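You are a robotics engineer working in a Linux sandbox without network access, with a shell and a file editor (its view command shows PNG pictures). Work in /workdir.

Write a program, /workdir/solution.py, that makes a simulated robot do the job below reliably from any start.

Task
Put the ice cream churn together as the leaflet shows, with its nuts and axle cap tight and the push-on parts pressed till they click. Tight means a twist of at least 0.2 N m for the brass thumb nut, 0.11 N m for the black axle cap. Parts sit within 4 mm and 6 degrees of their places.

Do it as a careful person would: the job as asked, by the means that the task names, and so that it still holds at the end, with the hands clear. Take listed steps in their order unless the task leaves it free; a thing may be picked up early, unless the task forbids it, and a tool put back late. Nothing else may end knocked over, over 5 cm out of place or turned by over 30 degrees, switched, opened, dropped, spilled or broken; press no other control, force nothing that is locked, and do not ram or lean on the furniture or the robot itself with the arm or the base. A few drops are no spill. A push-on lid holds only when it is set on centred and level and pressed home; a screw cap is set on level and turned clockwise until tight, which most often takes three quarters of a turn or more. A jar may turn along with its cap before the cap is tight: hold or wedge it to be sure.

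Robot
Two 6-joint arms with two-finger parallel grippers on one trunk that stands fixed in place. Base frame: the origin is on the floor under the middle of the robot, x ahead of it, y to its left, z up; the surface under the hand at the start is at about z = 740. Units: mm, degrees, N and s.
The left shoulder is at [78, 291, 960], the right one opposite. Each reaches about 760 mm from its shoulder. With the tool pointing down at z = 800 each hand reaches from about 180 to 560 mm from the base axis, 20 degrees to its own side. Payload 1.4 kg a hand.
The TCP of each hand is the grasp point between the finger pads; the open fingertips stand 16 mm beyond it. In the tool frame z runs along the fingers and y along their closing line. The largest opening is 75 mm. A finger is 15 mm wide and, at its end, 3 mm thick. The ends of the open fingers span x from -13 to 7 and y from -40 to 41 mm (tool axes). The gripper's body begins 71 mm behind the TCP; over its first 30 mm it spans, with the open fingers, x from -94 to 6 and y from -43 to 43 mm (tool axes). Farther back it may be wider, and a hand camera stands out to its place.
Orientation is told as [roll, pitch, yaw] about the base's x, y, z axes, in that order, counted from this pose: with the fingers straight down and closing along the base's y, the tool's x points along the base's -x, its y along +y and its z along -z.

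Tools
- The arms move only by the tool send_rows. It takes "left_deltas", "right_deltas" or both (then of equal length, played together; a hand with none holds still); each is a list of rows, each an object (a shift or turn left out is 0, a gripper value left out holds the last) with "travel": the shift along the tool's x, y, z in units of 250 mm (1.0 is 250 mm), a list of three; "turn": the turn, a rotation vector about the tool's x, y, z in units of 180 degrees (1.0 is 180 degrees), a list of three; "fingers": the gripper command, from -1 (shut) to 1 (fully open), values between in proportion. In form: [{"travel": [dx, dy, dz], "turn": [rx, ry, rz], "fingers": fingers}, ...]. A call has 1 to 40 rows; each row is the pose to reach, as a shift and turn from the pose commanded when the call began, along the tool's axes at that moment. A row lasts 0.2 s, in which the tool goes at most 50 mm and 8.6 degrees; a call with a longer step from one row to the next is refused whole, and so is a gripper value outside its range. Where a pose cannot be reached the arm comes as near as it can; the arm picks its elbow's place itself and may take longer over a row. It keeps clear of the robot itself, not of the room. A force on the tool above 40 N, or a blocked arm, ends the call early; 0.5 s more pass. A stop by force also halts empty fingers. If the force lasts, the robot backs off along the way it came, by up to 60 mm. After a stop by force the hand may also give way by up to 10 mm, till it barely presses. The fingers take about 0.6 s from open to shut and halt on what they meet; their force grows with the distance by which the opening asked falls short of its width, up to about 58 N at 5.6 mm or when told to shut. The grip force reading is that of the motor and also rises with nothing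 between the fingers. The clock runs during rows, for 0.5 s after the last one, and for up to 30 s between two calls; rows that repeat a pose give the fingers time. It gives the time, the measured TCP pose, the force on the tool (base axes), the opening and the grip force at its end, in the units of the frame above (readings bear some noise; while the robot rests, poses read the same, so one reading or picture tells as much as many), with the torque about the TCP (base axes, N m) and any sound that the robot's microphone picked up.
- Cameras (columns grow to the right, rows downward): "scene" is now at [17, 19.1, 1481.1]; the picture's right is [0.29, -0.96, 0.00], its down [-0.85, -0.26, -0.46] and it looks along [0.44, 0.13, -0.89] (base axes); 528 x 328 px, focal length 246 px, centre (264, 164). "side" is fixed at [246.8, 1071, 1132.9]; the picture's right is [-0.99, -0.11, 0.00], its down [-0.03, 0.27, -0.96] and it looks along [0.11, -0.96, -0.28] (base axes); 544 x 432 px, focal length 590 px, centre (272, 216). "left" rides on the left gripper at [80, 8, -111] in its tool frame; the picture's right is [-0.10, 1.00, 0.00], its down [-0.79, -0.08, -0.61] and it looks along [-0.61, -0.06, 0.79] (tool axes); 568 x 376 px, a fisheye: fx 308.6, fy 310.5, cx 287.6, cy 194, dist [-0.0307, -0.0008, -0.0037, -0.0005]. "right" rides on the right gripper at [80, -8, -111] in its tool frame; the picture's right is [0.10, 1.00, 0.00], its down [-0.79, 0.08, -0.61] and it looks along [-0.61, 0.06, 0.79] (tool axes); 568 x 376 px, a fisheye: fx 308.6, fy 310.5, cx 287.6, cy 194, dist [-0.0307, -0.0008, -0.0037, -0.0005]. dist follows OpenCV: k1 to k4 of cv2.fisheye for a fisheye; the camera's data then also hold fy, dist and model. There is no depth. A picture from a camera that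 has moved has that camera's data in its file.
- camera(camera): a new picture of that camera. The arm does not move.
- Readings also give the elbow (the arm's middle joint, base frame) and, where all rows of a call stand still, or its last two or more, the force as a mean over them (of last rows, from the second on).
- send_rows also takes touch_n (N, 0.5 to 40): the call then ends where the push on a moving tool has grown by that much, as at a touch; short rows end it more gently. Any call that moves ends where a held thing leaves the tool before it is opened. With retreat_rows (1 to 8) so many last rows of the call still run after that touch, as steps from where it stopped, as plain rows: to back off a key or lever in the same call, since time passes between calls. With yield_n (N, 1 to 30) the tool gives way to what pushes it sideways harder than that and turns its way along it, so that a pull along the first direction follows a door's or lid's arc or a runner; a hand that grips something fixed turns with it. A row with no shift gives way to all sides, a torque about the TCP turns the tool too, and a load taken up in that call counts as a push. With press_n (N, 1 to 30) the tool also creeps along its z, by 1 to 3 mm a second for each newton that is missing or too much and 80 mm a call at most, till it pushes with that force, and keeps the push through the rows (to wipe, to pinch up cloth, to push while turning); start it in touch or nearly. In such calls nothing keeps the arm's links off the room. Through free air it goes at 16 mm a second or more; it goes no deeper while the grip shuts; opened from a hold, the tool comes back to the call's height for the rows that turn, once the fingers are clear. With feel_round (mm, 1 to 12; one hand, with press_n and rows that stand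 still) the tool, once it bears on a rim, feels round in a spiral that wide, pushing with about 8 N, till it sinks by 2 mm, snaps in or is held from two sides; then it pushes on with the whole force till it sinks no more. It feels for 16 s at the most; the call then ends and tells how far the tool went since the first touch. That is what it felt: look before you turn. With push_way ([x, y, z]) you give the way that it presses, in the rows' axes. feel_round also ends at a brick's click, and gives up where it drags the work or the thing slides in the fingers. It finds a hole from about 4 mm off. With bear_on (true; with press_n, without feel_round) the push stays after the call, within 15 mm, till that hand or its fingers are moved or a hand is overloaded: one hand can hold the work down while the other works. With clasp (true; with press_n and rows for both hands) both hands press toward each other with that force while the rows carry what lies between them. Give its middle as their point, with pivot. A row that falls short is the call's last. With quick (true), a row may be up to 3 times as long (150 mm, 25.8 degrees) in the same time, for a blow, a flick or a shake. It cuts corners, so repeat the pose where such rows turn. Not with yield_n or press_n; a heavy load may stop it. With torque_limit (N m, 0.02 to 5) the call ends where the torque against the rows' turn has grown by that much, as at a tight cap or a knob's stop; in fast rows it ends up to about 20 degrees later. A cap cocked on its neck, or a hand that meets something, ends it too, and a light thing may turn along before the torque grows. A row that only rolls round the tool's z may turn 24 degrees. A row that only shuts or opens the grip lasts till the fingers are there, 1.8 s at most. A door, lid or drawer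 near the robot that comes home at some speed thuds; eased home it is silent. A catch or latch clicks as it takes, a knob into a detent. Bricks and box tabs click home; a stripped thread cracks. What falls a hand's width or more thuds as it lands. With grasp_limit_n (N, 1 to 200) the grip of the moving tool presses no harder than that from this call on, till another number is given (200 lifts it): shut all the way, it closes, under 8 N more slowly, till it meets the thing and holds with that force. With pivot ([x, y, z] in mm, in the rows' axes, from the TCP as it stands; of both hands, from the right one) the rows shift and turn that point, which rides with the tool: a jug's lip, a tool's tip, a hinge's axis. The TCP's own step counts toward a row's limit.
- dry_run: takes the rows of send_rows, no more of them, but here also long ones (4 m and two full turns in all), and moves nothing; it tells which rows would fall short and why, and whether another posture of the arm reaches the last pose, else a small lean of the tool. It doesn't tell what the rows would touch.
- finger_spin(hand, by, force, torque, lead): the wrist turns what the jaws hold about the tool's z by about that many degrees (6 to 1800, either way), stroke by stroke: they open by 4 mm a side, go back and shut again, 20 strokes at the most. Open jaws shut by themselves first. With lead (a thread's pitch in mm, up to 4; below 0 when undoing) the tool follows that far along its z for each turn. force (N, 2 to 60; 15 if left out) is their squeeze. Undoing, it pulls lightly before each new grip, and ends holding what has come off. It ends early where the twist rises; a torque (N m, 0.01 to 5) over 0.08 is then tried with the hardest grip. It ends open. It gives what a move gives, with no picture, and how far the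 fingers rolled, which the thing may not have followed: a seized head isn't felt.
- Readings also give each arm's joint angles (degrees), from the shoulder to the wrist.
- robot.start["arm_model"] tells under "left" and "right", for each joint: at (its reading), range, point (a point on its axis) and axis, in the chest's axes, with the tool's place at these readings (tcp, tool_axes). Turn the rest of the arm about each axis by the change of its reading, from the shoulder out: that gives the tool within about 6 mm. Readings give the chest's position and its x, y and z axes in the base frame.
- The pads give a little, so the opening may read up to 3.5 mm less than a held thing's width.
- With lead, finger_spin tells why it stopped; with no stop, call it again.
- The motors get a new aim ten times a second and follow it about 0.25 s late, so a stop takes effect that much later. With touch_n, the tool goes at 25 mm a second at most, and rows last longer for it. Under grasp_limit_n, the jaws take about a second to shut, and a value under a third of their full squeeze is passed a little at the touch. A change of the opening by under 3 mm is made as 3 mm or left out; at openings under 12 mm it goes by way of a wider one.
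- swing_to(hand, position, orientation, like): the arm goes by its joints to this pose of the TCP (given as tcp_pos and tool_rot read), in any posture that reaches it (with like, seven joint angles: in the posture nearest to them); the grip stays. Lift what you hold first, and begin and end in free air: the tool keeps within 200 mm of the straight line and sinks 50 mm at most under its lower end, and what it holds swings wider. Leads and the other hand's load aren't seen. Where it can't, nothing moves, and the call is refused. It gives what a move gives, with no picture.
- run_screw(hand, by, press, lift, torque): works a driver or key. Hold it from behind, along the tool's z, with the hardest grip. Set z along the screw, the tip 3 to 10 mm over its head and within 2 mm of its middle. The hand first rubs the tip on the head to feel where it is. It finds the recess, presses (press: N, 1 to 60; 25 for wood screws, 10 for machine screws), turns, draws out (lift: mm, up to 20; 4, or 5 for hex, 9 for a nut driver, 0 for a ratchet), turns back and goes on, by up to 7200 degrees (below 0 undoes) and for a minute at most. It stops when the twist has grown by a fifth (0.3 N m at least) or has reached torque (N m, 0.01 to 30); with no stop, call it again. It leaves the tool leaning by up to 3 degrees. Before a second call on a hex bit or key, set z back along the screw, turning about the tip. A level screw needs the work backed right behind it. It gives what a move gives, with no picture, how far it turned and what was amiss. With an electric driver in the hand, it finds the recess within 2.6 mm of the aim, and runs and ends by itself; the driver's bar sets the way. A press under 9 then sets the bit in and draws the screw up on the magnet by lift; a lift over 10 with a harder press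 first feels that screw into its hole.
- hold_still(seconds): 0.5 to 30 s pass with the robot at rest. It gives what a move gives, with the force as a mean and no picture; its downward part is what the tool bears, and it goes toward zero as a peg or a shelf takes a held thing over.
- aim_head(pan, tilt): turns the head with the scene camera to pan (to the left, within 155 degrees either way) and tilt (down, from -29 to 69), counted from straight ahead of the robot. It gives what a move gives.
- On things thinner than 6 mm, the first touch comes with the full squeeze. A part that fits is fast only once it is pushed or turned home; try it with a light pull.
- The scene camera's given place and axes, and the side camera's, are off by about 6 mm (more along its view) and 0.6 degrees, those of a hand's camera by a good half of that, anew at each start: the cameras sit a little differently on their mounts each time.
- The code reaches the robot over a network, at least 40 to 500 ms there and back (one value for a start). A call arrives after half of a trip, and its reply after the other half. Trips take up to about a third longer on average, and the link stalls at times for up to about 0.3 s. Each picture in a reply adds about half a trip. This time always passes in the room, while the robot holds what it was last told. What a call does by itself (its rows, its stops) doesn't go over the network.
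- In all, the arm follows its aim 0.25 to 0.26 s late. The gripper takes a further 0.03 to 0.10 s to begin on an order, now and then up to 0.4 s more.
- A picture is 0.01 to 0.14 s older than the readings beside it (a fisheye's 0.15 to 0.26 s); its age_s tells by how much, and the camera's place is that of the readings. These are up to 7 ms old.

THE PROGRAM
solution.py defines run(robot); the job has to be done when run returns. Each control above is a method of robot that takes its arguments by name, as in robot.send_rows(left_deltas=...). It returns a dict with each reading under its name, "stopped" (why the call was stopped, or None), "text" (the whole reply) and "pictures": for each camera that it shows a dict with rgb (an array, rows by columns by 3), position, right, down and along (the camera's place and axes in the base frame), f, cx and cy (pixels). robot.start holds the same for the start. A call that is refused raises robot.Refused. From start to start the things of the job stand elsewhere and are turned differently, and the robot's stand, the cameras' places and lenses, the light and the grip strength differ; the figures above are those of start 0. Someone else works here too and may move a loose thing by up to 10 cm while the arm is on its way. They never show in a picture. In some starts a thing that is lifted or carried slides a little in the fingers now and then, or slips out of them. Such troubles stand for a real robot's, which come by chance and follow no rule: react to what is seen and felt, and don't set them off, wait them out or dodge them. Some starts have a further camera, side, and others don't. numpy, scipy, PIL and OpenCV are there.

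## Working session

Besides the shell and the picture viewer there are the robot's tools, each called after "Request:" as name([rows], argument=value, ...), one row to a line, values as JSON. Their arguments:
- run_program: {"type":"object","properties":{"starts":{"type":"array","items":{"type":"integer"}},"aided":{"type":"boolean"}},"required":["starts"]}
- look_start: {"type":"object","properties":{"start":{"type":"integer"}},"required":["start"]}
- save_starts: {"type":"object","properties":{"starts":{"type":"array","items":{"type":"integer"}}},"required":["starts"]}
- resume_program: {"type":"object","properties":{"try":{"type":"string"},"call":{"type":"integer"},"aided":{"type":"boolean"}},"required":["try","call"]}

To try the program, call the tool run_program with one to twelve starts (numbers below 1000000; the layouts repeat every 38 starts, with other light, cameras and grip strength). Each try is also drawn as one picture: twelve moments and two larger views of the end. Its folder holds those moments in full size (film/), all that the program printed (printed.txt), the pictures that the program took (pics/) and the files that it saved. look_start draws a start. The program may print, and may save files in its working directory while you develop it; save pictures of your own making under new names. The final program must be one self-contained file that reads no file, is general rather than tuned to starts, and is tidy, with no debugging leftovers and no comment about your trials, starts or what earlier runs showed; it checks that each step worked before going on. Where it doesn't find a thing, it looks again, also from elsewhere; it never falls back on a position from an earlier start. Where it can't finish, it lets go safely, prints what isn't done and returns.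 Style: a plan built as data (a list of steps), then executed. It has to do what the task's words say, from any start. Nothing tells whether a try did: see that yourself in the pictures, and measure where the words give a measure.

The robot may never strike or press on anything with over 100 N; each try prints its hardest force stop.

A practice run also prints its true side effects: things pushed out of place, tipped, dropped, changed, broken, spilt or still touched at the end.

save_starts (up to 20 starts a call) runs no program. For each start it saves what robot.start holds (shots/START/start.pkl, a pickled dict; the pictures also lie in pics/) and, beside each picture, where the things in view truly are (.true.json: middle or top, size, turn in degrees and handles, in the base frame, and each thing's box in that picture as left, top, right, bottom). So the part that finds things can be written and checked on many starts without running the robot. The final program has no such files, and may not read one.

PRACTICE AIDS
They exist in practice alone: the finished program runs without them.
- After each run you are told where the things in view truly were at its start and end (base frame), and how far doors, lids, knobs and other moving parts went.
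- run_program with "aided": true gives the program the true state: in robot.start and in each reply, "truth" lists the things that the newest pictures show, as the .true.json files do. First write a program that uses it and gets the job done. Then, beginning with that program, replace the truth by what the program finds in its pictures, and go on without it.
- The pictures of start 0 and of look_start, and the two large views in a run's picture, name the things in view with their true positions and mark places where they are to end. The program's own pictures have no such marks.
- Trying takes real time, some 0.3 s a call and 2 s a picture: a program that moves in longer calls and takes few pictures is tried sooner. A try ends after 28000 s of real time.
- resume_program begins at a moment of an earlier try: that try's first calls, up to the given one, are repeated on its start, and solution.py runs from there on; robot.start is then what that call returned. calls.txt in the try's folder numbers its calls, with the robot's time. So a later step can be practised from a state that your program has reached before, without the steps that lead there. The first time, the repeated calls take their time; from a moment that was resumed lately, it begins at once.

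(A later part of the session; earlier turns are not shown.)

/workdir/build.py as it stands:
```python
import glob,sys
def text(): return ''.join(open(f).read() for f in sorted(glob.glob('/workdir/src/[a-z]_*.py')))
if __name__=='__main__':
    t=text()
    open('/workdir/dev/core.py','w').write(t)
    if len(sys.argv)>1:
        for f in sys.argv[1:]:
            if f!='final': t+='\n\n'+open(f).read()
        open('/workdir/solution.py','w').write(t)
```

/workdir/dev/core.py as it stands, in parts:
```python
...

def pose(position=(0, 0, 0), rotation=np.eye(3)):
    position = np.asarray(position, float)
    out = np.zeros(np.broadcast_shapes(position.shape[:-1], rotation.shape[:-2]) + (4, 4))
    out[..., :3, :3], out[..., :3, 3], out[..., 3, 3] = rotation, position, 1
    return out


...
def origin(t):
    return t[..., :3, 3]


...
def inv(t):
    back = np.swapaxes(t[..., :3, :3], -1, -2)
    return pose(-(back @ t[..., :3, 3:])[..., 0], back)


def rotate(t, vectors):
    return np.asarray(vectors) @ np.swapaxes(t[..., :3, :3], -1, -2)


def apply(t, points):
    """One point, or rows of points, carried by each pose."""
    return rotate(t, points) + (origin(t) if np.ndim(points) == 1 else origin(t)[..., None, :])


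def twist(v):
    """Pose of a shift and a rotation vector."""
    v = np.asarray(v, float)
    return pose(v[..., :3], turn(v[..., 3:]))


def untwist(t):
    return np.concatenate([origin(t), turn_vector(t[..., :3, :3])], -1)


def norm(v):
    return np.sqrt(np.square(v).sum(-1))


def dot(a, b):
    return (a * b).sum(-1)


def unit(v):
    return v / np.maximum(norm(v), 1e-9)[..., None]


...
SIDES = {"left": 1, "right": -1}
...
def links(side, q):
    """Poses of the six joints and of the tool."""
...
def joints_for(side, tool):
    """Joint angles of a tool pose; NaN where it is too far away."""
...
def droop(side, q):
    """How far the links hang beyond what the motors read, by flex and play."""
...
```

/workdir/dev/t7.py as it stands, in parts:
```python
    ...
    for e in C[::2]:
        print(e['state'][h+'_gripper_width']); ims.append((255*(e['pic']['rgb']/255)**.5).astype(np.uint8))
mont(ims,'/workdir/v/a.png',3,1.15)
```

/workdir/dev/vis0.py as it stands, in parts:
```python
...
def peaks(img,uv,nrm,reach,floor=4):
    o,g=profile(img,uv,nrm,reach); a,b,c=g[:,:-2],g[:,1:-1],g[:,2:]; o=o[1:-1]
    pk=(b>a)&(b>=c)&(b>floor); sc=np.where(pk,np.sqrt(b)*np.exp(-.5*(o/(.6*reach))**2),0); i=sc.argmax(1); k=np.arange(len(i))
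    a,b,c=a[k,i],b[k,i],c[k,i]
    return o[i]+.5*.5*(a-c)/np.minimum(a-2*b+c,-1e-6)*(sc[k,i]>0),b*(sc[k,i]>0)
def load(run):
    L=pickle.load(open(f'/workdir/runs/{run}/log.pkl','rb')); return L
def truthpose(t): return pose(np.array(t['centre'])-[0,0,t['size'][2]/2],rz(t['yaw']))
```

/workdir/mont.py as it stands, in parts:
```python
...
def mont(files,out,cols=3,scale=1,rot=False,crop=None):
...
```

```bash
cd /workdir && cat >> src/b_kin.py <<'E'


class Calibration:
    """How one arm and its camera truly stand, given what the motors read.

    `errors` holds six numbers each for the stand, the joints' zeros and the camera's mount.
    """

    USUAL = np.r_[0, 0, 0, 0, -0.9, 0, np.zeros(12)]
    SPREAD = np.array([3, 3, 3, 0.15, 0.35, 0.05, 0.4, 0.7, 0.5, 4, 1.5, 2.5, 3, 3, 4, 0.3, 0.3, 0.3])
    READY = np.array([0, 5, 95, 80, 90, 0.0])
    SHOULDER_PLAY = 0.15

    def __init__(self, side, mount, errors=USUAL):
        self.side, self.given_mount, self.errors = side, mount, errors
        self.zeros = errors[6:12]
        self.mount = mount @ twist(errors[12:])
        read, true = origin(links(side, [self.READY, self.READY + self.zeros])[-1])
        self.stand = pose(read) @ twist(errors[:6]) @ pose(-true)

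    def changed(self, by):
        return Calibration(self.side, self.given_mount, self.errors + by)

    def true_joints(self, q, swing=0):
        """`swing` is the sign of the shoulder's last move, which sets its play."""
        q = q + self.zeros - np.multiply.outer(swing * self.SHOULDER_PLAY, np.eye(6)[0])
        return q + droop(self.side, q)

    def tool(self, q, swing=0):
        return self.stand @ links(self.side, self.true_joints(q, swing))[-1]

    def rough_joints(self, tool):
        return joints_for(self.side, inv(self.stand) @ tool) - self.zeros

    def joints(self, tool, swing=0):
        q = self.rough_joints(tool)
        return 2 * q + self.zeros - self.true_joints(q, swing)
E
cat > src/c_view.py <<'E'


# ---------------------------------------------------------------- pictures

def sample(image, pixels):
    flat = np.asarray(pixels, np.float32).reshape(-1, 2)
    rows = np.pad(flat, ((0, 512 - len(flat) % 512), (0, 0))).reshape(-1, 512, 2)
    out = cv2.remap(image, rows, None, cv2.INTER_LINEAR, borderMode=cv2.BORDER_CONSTANT)
    return out.reshape((-1,) + image.shape[2:])[:len(flat)].reshape(pixels.shape[:-1] + image.shape[2:])


class View:
    """A picture of a hand's fisheye camera, with the posture that it was taken in."""

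    def __init__(self, arm, picture):
        self.arm, self.q, self.swing, self.opening = arm, arm.q, arm.swing, arm.opening
        self.rgb = np.asarray(picture["rgb"], np.uint8)
        self.focal = np.array([picture["f"], picture["fy"]], np.float32)
        self.centre = np.array([picture["cx"], picture["cy"]], np.float32)
        self.dist = [float(k) for k in picture["dist"]]
        self.place()

    def place(self):
        self.tool = self.arm.calibration.tool(self.q, self.swing)
        self.camera = self.tool @ self.arm.calibration.mount

    def bend(self, theta):
        k, t = self.dist, np.minimum(theta * theta, 2.5)
        return 1 + t * (k[0] + t * (k[1] + t * (k[2] + t * k[3])))

    def project(self, p):
        """Pixels of points given in the camera's frame."""
        r = np.hypot(p[..., 0], p[..., 1]) + 1e-6
        theta = np.arctan2(r, p[..., 2])
        return p[..., :2] * (theta * self.bend(theta) / r)[..., None] * self.focal + self.centre

    def rays(self, pixels):
        flat = (pixels - self.centre) / self.focal
        theta = norm(flat)
        for _ in range(4):
            theta = norm(flat) / self.bend(theta)
        return np.concatenate([unit(flat) * np.sin(theta)[..., None], np.cos(theta)[..., None]], -1)


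def camera_slopes(arm, views):
    """How each view's camera moves, in its own frame, with each of the arm's errors."""
    q, swing = np.array([v.q for v in views]), np.array([v.swing for v in views])
    cameras = np.array([c.tool(q, swing) @ c.mount for c in
                        [arm.calibration] + [arm.calibration.changed(0.01 * e) for e in np.eye(18)]])
    mine = np.array([v.arm is arm for v in views])
    return np.moveaxis(untwist(inv(cameras[0]) @ cameras[1:]), 0, -1) / 0.01 * mine[:, None, None]


def matched_rays(views):
    """Pairs of views and the rays along which both see the same detail."""
    sift, found = cv2.SIFT_create(500, contrastThreshold=0.025), []
    for view in views:
        keys, marks = sift.detectAndCompute(cv2.cvtColor(view.rgb, cv2.COLOR_RGB2GRAY), None)
        found.append((np.array([k.pt for k in keys]) - 0.25, marks))
    pairs, rays = [], []
    for i, j in itertools.combinations(range(len(views)), 2):
        if min(len(found[i][0]), len(found[j][0])) > 1:
            for best, second in cv2.BFMatcher().knnMatch(found[i][1], found[j][1], k=2):
                a, b = found[i][0][best.queryIdx], found[j][0][best.trainIdx]
                if best.distance < 0.7 * second.distance and norm(a - b) > 8:
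                    pairs.append((i, j))
                    rays.append((views[i].rays(a), views[j].rays(b)))
    return np.array(pairs), np.array(rays)


def calibrate_by_details(arms, views):
    """First calibration: rays to the same detail have to meet."""
    pairs, rays = matched_rays(views)

    def misses(cameras):
        way = (cameras[pairs][..., :3, :3] @ rays[..., None])[..., 0]
        base = unit(origin(cameras)[pairs[:, 0]] - origin(cameras)[pairs[:, 1]])
        planes = np.cross(way, base[:, None])
        return np.degrees(dot(planes[:, 0], way[:, 1]) / norm(norm(planes)))

    spread = np.tile(Calibration.SPREAD, len(arms))
    for scale in np.geomspace(3, 0.15, 12):
        cameras = np.array([v.camera for v in views])
        slopes = np.concatenate([camera_slopes(arm, views) for arm in arms], -1)
        miss = misses(cameras)
        slope = np.array([misses(cameras @ twist(0.01 * s)) - miss for s in np.moveaxis(slopes, -1, 0)]).T / 0.01
        off = np.concatenate([arm.calibration.errors - Calibration.USUAL for arm in arms])
        step = np.zeros(len(off))
        for _ in range(4):
            weight = 0.3 / (scale ** 2 + (miss + slope @ step) ** 2) / (1 + ((miss + slope @ step) / scale / 3) ** 2)
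            step = -np.linalg.solve(slope.T * weight @ slope + np.diag(spread ** -2),
                                    slope.T * weight @ miss + off / spread ** 2)
        for arm, change in zip(arms, step.reshape(len(arms), -1)):
            arm.calibration = arm.calibration.changed(change)
        for view in views:
            view.place()
    return len(miss), np.mean(abs(miss) < 0.3)
E
python3 build.py; cat > dev/off.py <<'E'
from core import *
import pickle,glob,time,sys,types
sys.path.insert(0,'/workdir'); from mont import mont
np.set_printoptions(precision=2,suppress=True,linewidth=220)
def campose(pic):
    R=np.array([pic['right'],pic['down'],pic['along']],float).T; u,_,v=np.linalg.svd(R); return pose(pic['position'],u@v)
class A: held=None; swing=0; opening=75.
def load(run,tags=False):
    L=pickle.load(open(run+'/log.pkl','rb')); arms={}; views=[]; T={}
    for e in L:
        if e['tag'] and not tags: continue
        h=e['h']; p=e['pic']; p['rgb']=cv2.imdecode(p['rgb'],1)
        if h not in arms:
            a=arms[h]=A(); a.name=h; a.side=SIDES[h]; a.calibration=Calibration(SIDES[h],inv(links(SIDES[h],e['q'])[-1])@campose(p)); a.q=np.array([-50.]*6)
        a=arms[h]; a.swing=np.sign(e['q'][0]-a.q[0]); a.q=e['q']; views.append(View(a,p)); views[-1].e=e
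        for t in e['truth']:
            if not any(n==t['name'] and norm(np.subtract(c,t['centre']))<5 for n,c in T): T[(t['name'],tuple(t['centre']))]=t
    return list(arms.values()),views,list(T.values())
RUNS=sorted(glob.glob('/workdir/runs/01[12]_*'))
E
cat > dev/t8.py <<'E'
from off import *
for r in RUNS:
    arms,views,T=load(r); t=time.time(); o=calibrate_by_details(arms,views); print(r[-7:],o,round(time.time()-t,1))
    for a in arms: print('   ',a.calibration.errors.round(1))
    pickle.dump([a.calibration.errors for a in arms],open(r+'/calA.pkl','wb'))
E
cd dev; python3 t8.py
```

```text
start38 (4055, np.float64(0.6064118372379778)) 2.8
    [-1.9  1.2  0.9 -0.1 -0.9 -0.   0.4 -0.   0.1  1.6  1.6  1.  -4.2  0.4  1.2 -0.  -0.1  0.1]
    [ 1.9 -1.2 -0.8  0.1 -0.9  0.   0.1 -0.4  0.4  1.8 -2.1 -0.4 -0.4  1.2  1.9  0.2  0.2  0.1]
start39 (4413, np.float64(0.6186267845003399)) 2.9
    [-0.3  0.7  1.6  0.  -0.7 -0.   0.1  0.5  0.  -2.2  1.2 -2.1  2.7 -2.6  0.7  0.1  0.   0. ]
    [ 0.3 -0.7 -1.6 -0.  -1.1  0.   0.   0.4  0.5  0.9 -0.8 -2.   0.6 -0.7 -2.6  0.1  0.1 -0. ]
start40 (3475, np.float64(0.4650359712230216)) 3.5
    [-1.3 -1.5  1.5 -0.  -0.9  0.   0.   0.1  0.4  5.3 -0.3 -1.1 -0.9  1.4  4.  -0.1 -0.3 -0.2]
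    [ 1.3  1.5 -1.4 -0.  -0.9 -0.  -0.2  0.1  0.3 -0.7 -1.5 -2.5 -1.6  1.  10.2 -0.3 -0.3 -0.3]
start41 (4126, np.float64(0.5424139602520601)) 3.2
    [ 0.9 -1.  -1.1  0.  -0.7  0.  -0.6  0.4 -0.1  1.3 -3.4 -3.   1.3 -2.7  1.6  0.3  0.1  0.1]
    [-0.9  1.   1.1  0.  -1.1 -0.  -0.4  0.3  0.3 -0.8 -0.8  1.6  0.3  0.9 -0.1 -0.1 -0.3 -0.2]
start42 (3776, np.float64(0.3720868644067797)) 3.8
    [-1.5  0.5  0.9 -0.  -0.9  0.  -0.1  0.8 -0.1 -0.2  0.2  2.4  5.  -0.9  0.3 -0.   0.4  0.2]
    [ 1.5 -0.5 -1.  -0.  -0.9 -0.  -0.4  0.2  0.2 -3.7 -1.1  4.1 -0.1 -0.  -1.4  0.  -0.1 -0. ]
start43 (4844, np.float64(0.5642031379025598)) 4.4
    [-0.3  0.7  3.  -0.1 -0.6 -0.   0.2 -0.2  0.4 -4.2  1.4 -3.5  0.7 -0.8  6.5  0.4  0.2  0.2]
    [ 0.3 -0.7 -3.   0.1 -1.2  0.   0.2  0.3  0.3  1.3 -0.9 -2.   0.7  0.7  0.8 -0.2  0.2  0.1]
start44 (4840, np.float64(0.6241735537190083)) 4.1
    [ 1.1 -0.3 -1.7 -0.2 -1.1  0.  -0.3  0.2 -0.6 -0.9 -3.5  3.6  3.  -0.1 -0.6 -0.2 -0.1 -0.2]
    [-1.1  0.3  1.7  0.2 -0.7 -0.  -0.1  0.2  0.5  2.9  0.1 -0.9  0.8  1.4 -2.8 -0.  -0.2 -0.2]
start45 (5525, np.float64(0.5969230769230769)) 4.5
    [ 0.2  0.9  2.7 -0.1 -0.5 -0.   0.2  0.2 -0.  -2.4  1.3  0.7  3.6 -1.3  2.1 -0.1  0.3  0.2]
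    [-0.2 -0.9 -2.7  0.  -1.3  0.   0.3  0.1  0.2  0.3 -0.1  0.8 -0.5 -4.  -5.6 -0.8  0.2  0.2]
start46 (4040, np.float64(0.48118811881188117)) 4.2
    [ 0.5  1.3 -3.4  0.  -1.1  0.  -0.5  0.7  0.4 -3.5 -4.5  2.3  2.6 -3.3  8.7 -0.1  0.2  0.1]
    [-0.7 -0.8  3.7  0.1 -0.7 -0.  -0.4  0.2  0.3 -0.3 -0.1 -2.9 -1.5  0.3  2.5  0.4 -0.4 -0.3]
start47 (2737, np.float64(0.4380708805261235)) 2.6
    [ 0.1 -1.1 -1.  -0.  -0.9 -0.   0.   0.3  0.1  0.5  0.1  2.7 -1.2 -0.1  4.7 -0.2  0.2  0.1]
    [-0.1  1.1  1.   0.1 -0.9  0.   0.   0.1  0.   4.9  0.1 -0.1  0.2  0.  -2.5 -0.3  0.1  0.1]
start48 (4819, np.float64(0.4019506121601992)) 3.4
    [-0.7 -0.2  1.1 -0.  -0.7  0.  -0.   0.5 -0.1 -2.2  2.2  2.8  2.6 -1.4 -3.5  0.1  0.  -0.1]
    [ 0.7  0.2 -1.1 -0.  -1.1 -0.  -0.1  0.7  0.5 -1.4 -0.5  2.5 -2.1 -1.6  6.4  0.4 -0.1  0.1]
start49 (4291, np.float64(0.47378233512001866)) 3.6
    [-1.2 -0.7  1.2 -0.1 -0.7 -0.   0.1  0.1  0.6  2.   0.6 -0.1 -1.  -0.1  6.   0.1  0.3  0.3]
    [ 1.2  0.7 -1.2  0.  -1.1 -0.  -0.1  0.   0.2 -1.  -1.7  1.2  0.9 -4.1 -2.6 -0.2  0.2  0.1]
start50 (4618, np.float64(0.4179298397574708)) 2.9
    [ 0.1  0.5  2.5 -0.  -1.  -0.   0.1 -0.1  0.2 -2.7  0.9  0.1  3.2 -1.2  7.5  0.3 -0.1 -0.2]
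    [-0.1 -0.5 -2.5 -0.1 -0.8  0.   0.1 -0.5  0.6  2.5 -0.4 -2.1 -0.3 -1.1 -1.7 -0.6 -0.3 -0.2]
start51 (4422, np.float64(0.43758480325644505)) 2.9
    [ 2.5 -0.3 -1.7 -0.1 -1.  -0.   0.1  0.1 -0.2 -1.2 -1.2  0.5 -1.4 -4.3 -3.1  0.  -0.1 -0.1]
    [-2.5  0.3  1.7  0.2 -0.8  0.   0.5  0.3  0.6  3.2  3.5 -0.6 -1.4 -0.5 -2.1  0.  -0.4 -0.3]
```

```bash
cd /workdir/dev && cat > t9.py <<'E'
from off import *
import vis0
from scipy.optimize import least_squares
out={}
for run in ('008_start5','008_start2','008_start24'):
  D=pickle.load(open(f'/workdir/runs/{run}/poses2.pkl','rb'))
  for h in SIDES:
    d=[e for e in D if e['h']==h]; q=joints_for(SIDES[h],np.array([e['tool'] for e in d])); sw=np.sign(q[:,0]-np.roll(q[:,0],1))
    L=np.array([np.linalg.cholesky(np.linalg.inv(np.linalg.inv(e['H'])*4+np.diag([.04]*3+[.003]*3))).T for e in d]); cam=np.array([e['cam2'] for e in d])
    M=twist(np.mean([untwist(e['M']) for e in d],0))
    def res(x): c=Calibration(SIDES[h],M,x); return untwist(inv(c.tool(q,sw)@c.mount)@cam)
    f=lambda x: np.r_[(L@res(x)[...,None]).ravel(),(x-Calibration.USUAL)/Calibration.SPREAD/[3,3,3,2,1,2,1,1,1,1,1,1,1,1,1,1,1,1]]
    x=least_squares(f,Calibration.USUAL).x; s=least_squares(f,x,loss='soft_l1',f_scale=2); x=s.x; out[run,h]=Calibration(SIDES[h],M,x)
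    print(run,h,x.round(1),round(s.cost),np.median(abs(res(x)),0))
pickle.dump(out,open('cal008.pkl','wb'))
e=[e for e in vis0.load('008_start5') if e['kind']=='cam' and e['c']=='left' and e['tag']][-1]
a=A(); a.q=np.array([0,5,95,80,90,0.]); a.calibration=out['008_start5','left']; v=View(a,e['pic']); M=a.calibration.mount
def back(px,i,val):
    r=rotate(M,v.rays((np.array(px)-[1306,0])/1.15)); return origin(M)+r*((val-origin(M)[i])/r[:,i])[:,None]
print(back([(1542,194),(1520,232),(1490,268),(1450,310),(1428,345),(1733,178),(1762,220),(1800,255),(1845,293),(1866,340),(1650,358),(1480,400),(1820,400)],0,5))
print(back([(1548,194),(1552,205),(1554,260),(1556,330),(1558,392)],1,-37.5),back([(1727,178),(1726,200),(1733,260),(1743,345)],1,37.5))
cv2.imwrite('/workdir/v/a.png',cv2.resize((255*(e['pic']['rgb'][130:,90:510,::-1]/255)**.5).astype(np.uint8),None,fx=4,fy=4,interpolation=cv2.INTER_CUBIC))
E
python3 t9.py
```

```text
008_start5 left [ 0.3  2.3  0.  -0.2 -0.7 -0.   0.5  0.2  0.3 -4.4  1.5 -3.   0.6 -2.6  0.6 -0.1  0.1  0.1] 382 [0.24 0.29 0.25 0.07 0.08 0.06]
008_start5 right [ 0.2  0.  -0.8  0.  -0.7 -0.  -0.1  0.1  0.5  1.4 -0.9 -2.1  1.2 -3.3  7.4 -0.1  0.2  0.1] 704 [0.34 0.48 0.34 0.09 0.07 0.07]
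008_start2 left [-2.3  0.8  4.8 -0.5 -1.2 -0.   0.1  1.2 -0.8  5.6  0.2 -0.5 -0.1 -1.1 -3.4 -0.   0.1  0.1] 1815 [1.05 1.36 0.78 0.16 0.11 0.1 ]
008_start2 right [ 0.4  0.6 -1.1 -0.1 -0.5 -0.  -0.4 -0.2  0.7 -1.1 -1.5 -2.7 -4.   1.4  2.7  0.1 -0.1 -0. ] 455 [0.44 0.47 0.32 0.07 0.08 0.07]
008_start24 left [-0.   1.   0.2 -0.1 -1.4 -0.   0.1  0.9  0.2  0.2  1.  -2.   0.   0.9  1.3 -0.1  0.3  0.3] 187 [0.27 0.35 0.28 0.1  0.06 0.06]
008_start24 right [-0.4  0.1  0.3  0.  -1.  -0.  -0.2  0.4  0.4  0.3 -0.7  1.8 -2.5  1.2 -3.4  0.2 -0.1 -0. ] 891 [0.62 0.46 0.36 0.08 0.07 0.08]
[[  5.   -39.86  14.99]
 [  5.   -43.22 -10.14]
 [  5.   -49.9  -28.85]
 [  5.   -59.33 -47.69]
 [  5.   -62.66 -61.84]
 [  5.    41.07  14.77]
 [  5.    45.2  -14.33]
 [  5.    53.01 -33.54]
 [  5.    62.17 -51.5 ]
 [  5.    62.11 -68.72]
 [  5.     3.96 -64.32]
 [  5.   -39.07 -77.51]
 [  5.    43.3  -82.16]]
[[  4.17 -37.5   15.82]
 [ -2.42 -37.5   16.97]
 [-19.07 -37.5   -0.52]
 [-36.86 -37.5  -24.77]
 [-50.52 -37.5  -47.63]] [[  7.61  37.5   10.83]
 [ -2.91  37.5   10.61]
 [-18.77  37.5   -8.8 ]
 [-35.14  37.5  -38.99]]
```

View /workdir/v/a.png

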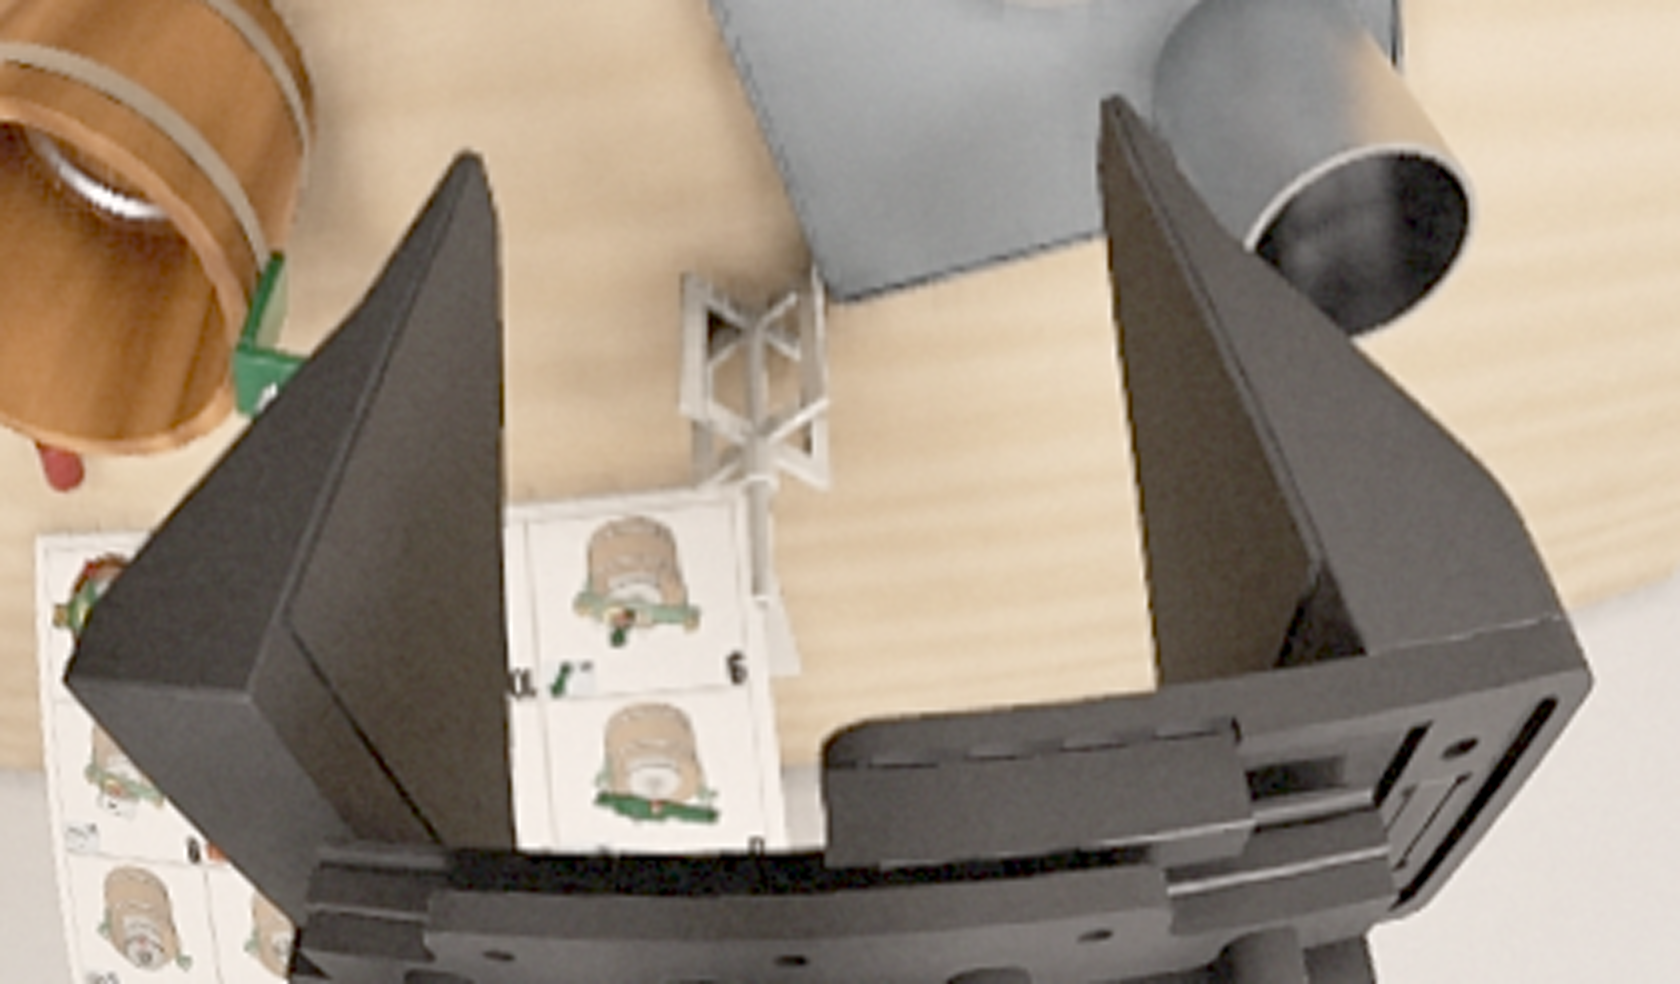

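```bash
cd /workdir/dev && sed -i "s/loss='soft_l1',f_scale=2/loss='cauchy',f_scale=1.5/" t9.py && python3 t9.py | head -6 && cat > t10.py <<'E'
from off import *
import vis0
cal=pickle.load(open('cal008.pkl','rb')); keys=list(cal); V=[]
for run in ('008_start5','008_start2','008_start24'):
  L=vis0.load(run)
  for h in SIDES:
    C=[e for e in L if e['kind']=='cam' and e['c']==h]
    for e in C[:5]+C[8:40:8]:
        a=A(); a.q=np.array([0,5,95,80,90,0.]); a.calibration=cal[run,h]; a.opening=e['state'][h+'_gripper_width']; v=View(a,e['pic']); v.k=keys.index((run,h)); v.img=cv2.GaussianBlur(v.rgb.astype(np.float32),(0,0),.6); V.append(v)
P0=np.array([[5,24,-50],[5,6.5,-13],[4,3,16],[4,0,16],[-2.5,0,14],[-10,0,4],[-19,0,-8],[-36,1,-32.]])
free=np.array([[1,1,0],[1,1,1],[1,1,1],[1,.3,1],[1,.3,1],[1,.3,0],[1,.3,0],[1,1,0]])*3+1e-3
t=np.concatenate([i+(np.arange(n)+.5)/n for i,n in enumerate([14,10,2,3,4,4,6])])
def proj(x,v,dt=0):
    P=P0+x[:24].reshape(-1,3); P=np.array([np.interp(t+dt,np.arange(8),P[:,k]) for k in range(3)]).T+[0,v.opening/2,0]; P=np.r_[P,P*[1,-1,1]]
    return v.project(apply(inv(v.arm.calibration.mount@twist(x[24+6*v.k:30+6*v.k])),P))
x=np.zeros(60); sig=np.r_[free.ravel(),np.tile([.5,.5,.5,.1,.1,.1],6)]
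for reach in (8,6,4,3,2,2,1.5,1.5):
    J=[];R=[];W=[]
    for v in V:
        uv=proj(x,v); tn=unit(proj(x,v,.01)-uv); nr=np.c_[-tn[:,1],tn[:,0]]; r,s=vis0.peaks(v.img,uv,nr,reach,15)
        J.append(np.array([dot(proj(x+.01*e,v)-uv,nr)/.01 for e in np.eye(60)]).T); R.append(r); W.append(s>0)
    J,R,W=map(np.concatenate,(J,R,W)); w=W/(1+(R/(reach*.3))**2)
    x+=np.linalg.solve(J.T*w@J+np.diag(sig**-2),J.T*w@R-x/sig**2); print(reach,np.median(abs(R[W])),W.mean())
print(P0+x[:24].reshape(-1,3)); print(x[24:].reshape(6,6)); print(x[24:].reshape(6,6)+[cal[k].errors[12:] for k in keys])
ims=[]
for v in (V[1],V[4],V[11],V[33]):
    im=cv2.resize(v.rgb[120:320,110:480],None,fx=2.5,fy=2.5,interpolation=cv2.INTER_CUBIC)
    for p in (proj(x,v)-[110,120]+.5)*2.5: cv2.circle(im,tuple(p.astype(int)),1,(255,0,255),-1)
    ims.append(im)
mont(ims,'/workdir/v/a.png',2,1)
E
python3 t10.py
```

```text
008_start5 left [ 0.2  2.2  0.2 -0.2 -0.7 -0.   0.5  0.2  0.2 -4.3  1.5 -3.   0.7 -2.7  0.8 -0.1  0.1  0.1] 158 [0.26 0.32 0.24 0.07 0.07 0.06]
008_start5 right [ 0.2  0.1 -0.8 -0.  -0.7 -0.  -0.1  0.1  0.5  1.4 -1.  -2.1  1.2 -3.3  7.5 -0.1  0.2  0.1] 239 [0.31 0.39 0.35 0.08 0.07 0.07]
008_start2 left [-2.1  1.3  2.9 -0.4 -1.  -0.   0.1  0.5  0.   5.3 -0.  -0.5 -0.1 -1.  -4.1 -0.1  0.1  0.1] 484 [0.86 0.84 0.46 0.1  0.1  0.11]
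008_start2 right [ 0.5  0.5 -1.1 -0.1 -0.5 -0.  -0.4 -0.2  0.7 -1.2 -1.5 -2.7 -4.   1.5  2.7  0.1 -0.1 -0. ] 191 [0.43 0.44 0.36 0.07 0.08 0.07]
008_start24 left [ 0.   1.   0.2 -0.1 -1.4 -0.   0.   0.9  0.1  0.2  1.  -2.  -0.   0.9  1.3 -0.1  0.3  0.3] 127 [0.25 0.32 0.25 0.1  0.06 0.06]
008_start24 right [-0.2  0.4 -0.1 -0.1 -0.9 -0.  -0.3  0.3  0.5  0.3 -0.8  1.8 -2.5  1.1 -3.9  0.2 -0.1 -0. ] 269 [0.43 0.33 0.33 0.06 0.07 0.07]
8 1.8760377764701843 0.9618863049095607
6 0.296240858733654 0.9599483204134367
4 0.22673653066158295 0.9472437553832903
3 0.2052111104130745 0.9371231696813093
2 0.18688975274562836 0.9326012058570198
2 0.16651494055986404 0.9315245478036176
1.5 0.14178210496902466 0.8994401378122309
1.5 0.11410394310951233 0.8787683031869078
[[  6.44  22.75 -50.  ]
 [  6.11   7.51 -12.66]
 [  5.95   2.68  14.87]
 [  5.57  -0.02  14.44]
 [ -4.81   0.01  14.58]
 [-14.82  -0.04   4.  ]
 [-25.07   0.45  -8.  ]
 [-46.41   1.94 -32.  ]]
[[-0.36  0.17 -0.13  0.    0.03  0.  ]
 [-0.47 -0.53  0.5   0.05  0.06 -0.2 ]
 [-0.07  0.83 -1.5  -0.08  0.01 -0.02]
 [-0.19 -0.49  0.51  0.02  0.02  0.01]
 [-0.09 -0.19  0.3   0.04 -0.02  0.23]
 [-0.34 -0.03 -0.23 -0.01  0.02 -0.02]]
[[ 0.34 -2.51  0.63 -0.12  0.14  0.1 ]
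 [ 0.71 -3.88  7.98 -0.02  0.24 -0.14]
 [-0.22 -0.21 -5.6  -0.16  0.09  0.05]
 [-4.14  0.96  3.19  0.09 -0.08 -0.03]
 [-0.11  0.73  1.57 -0.02  0.29  0.49]
 [-2.83  1.11 -4.14  0.18 -0.11 -0.03]]
```

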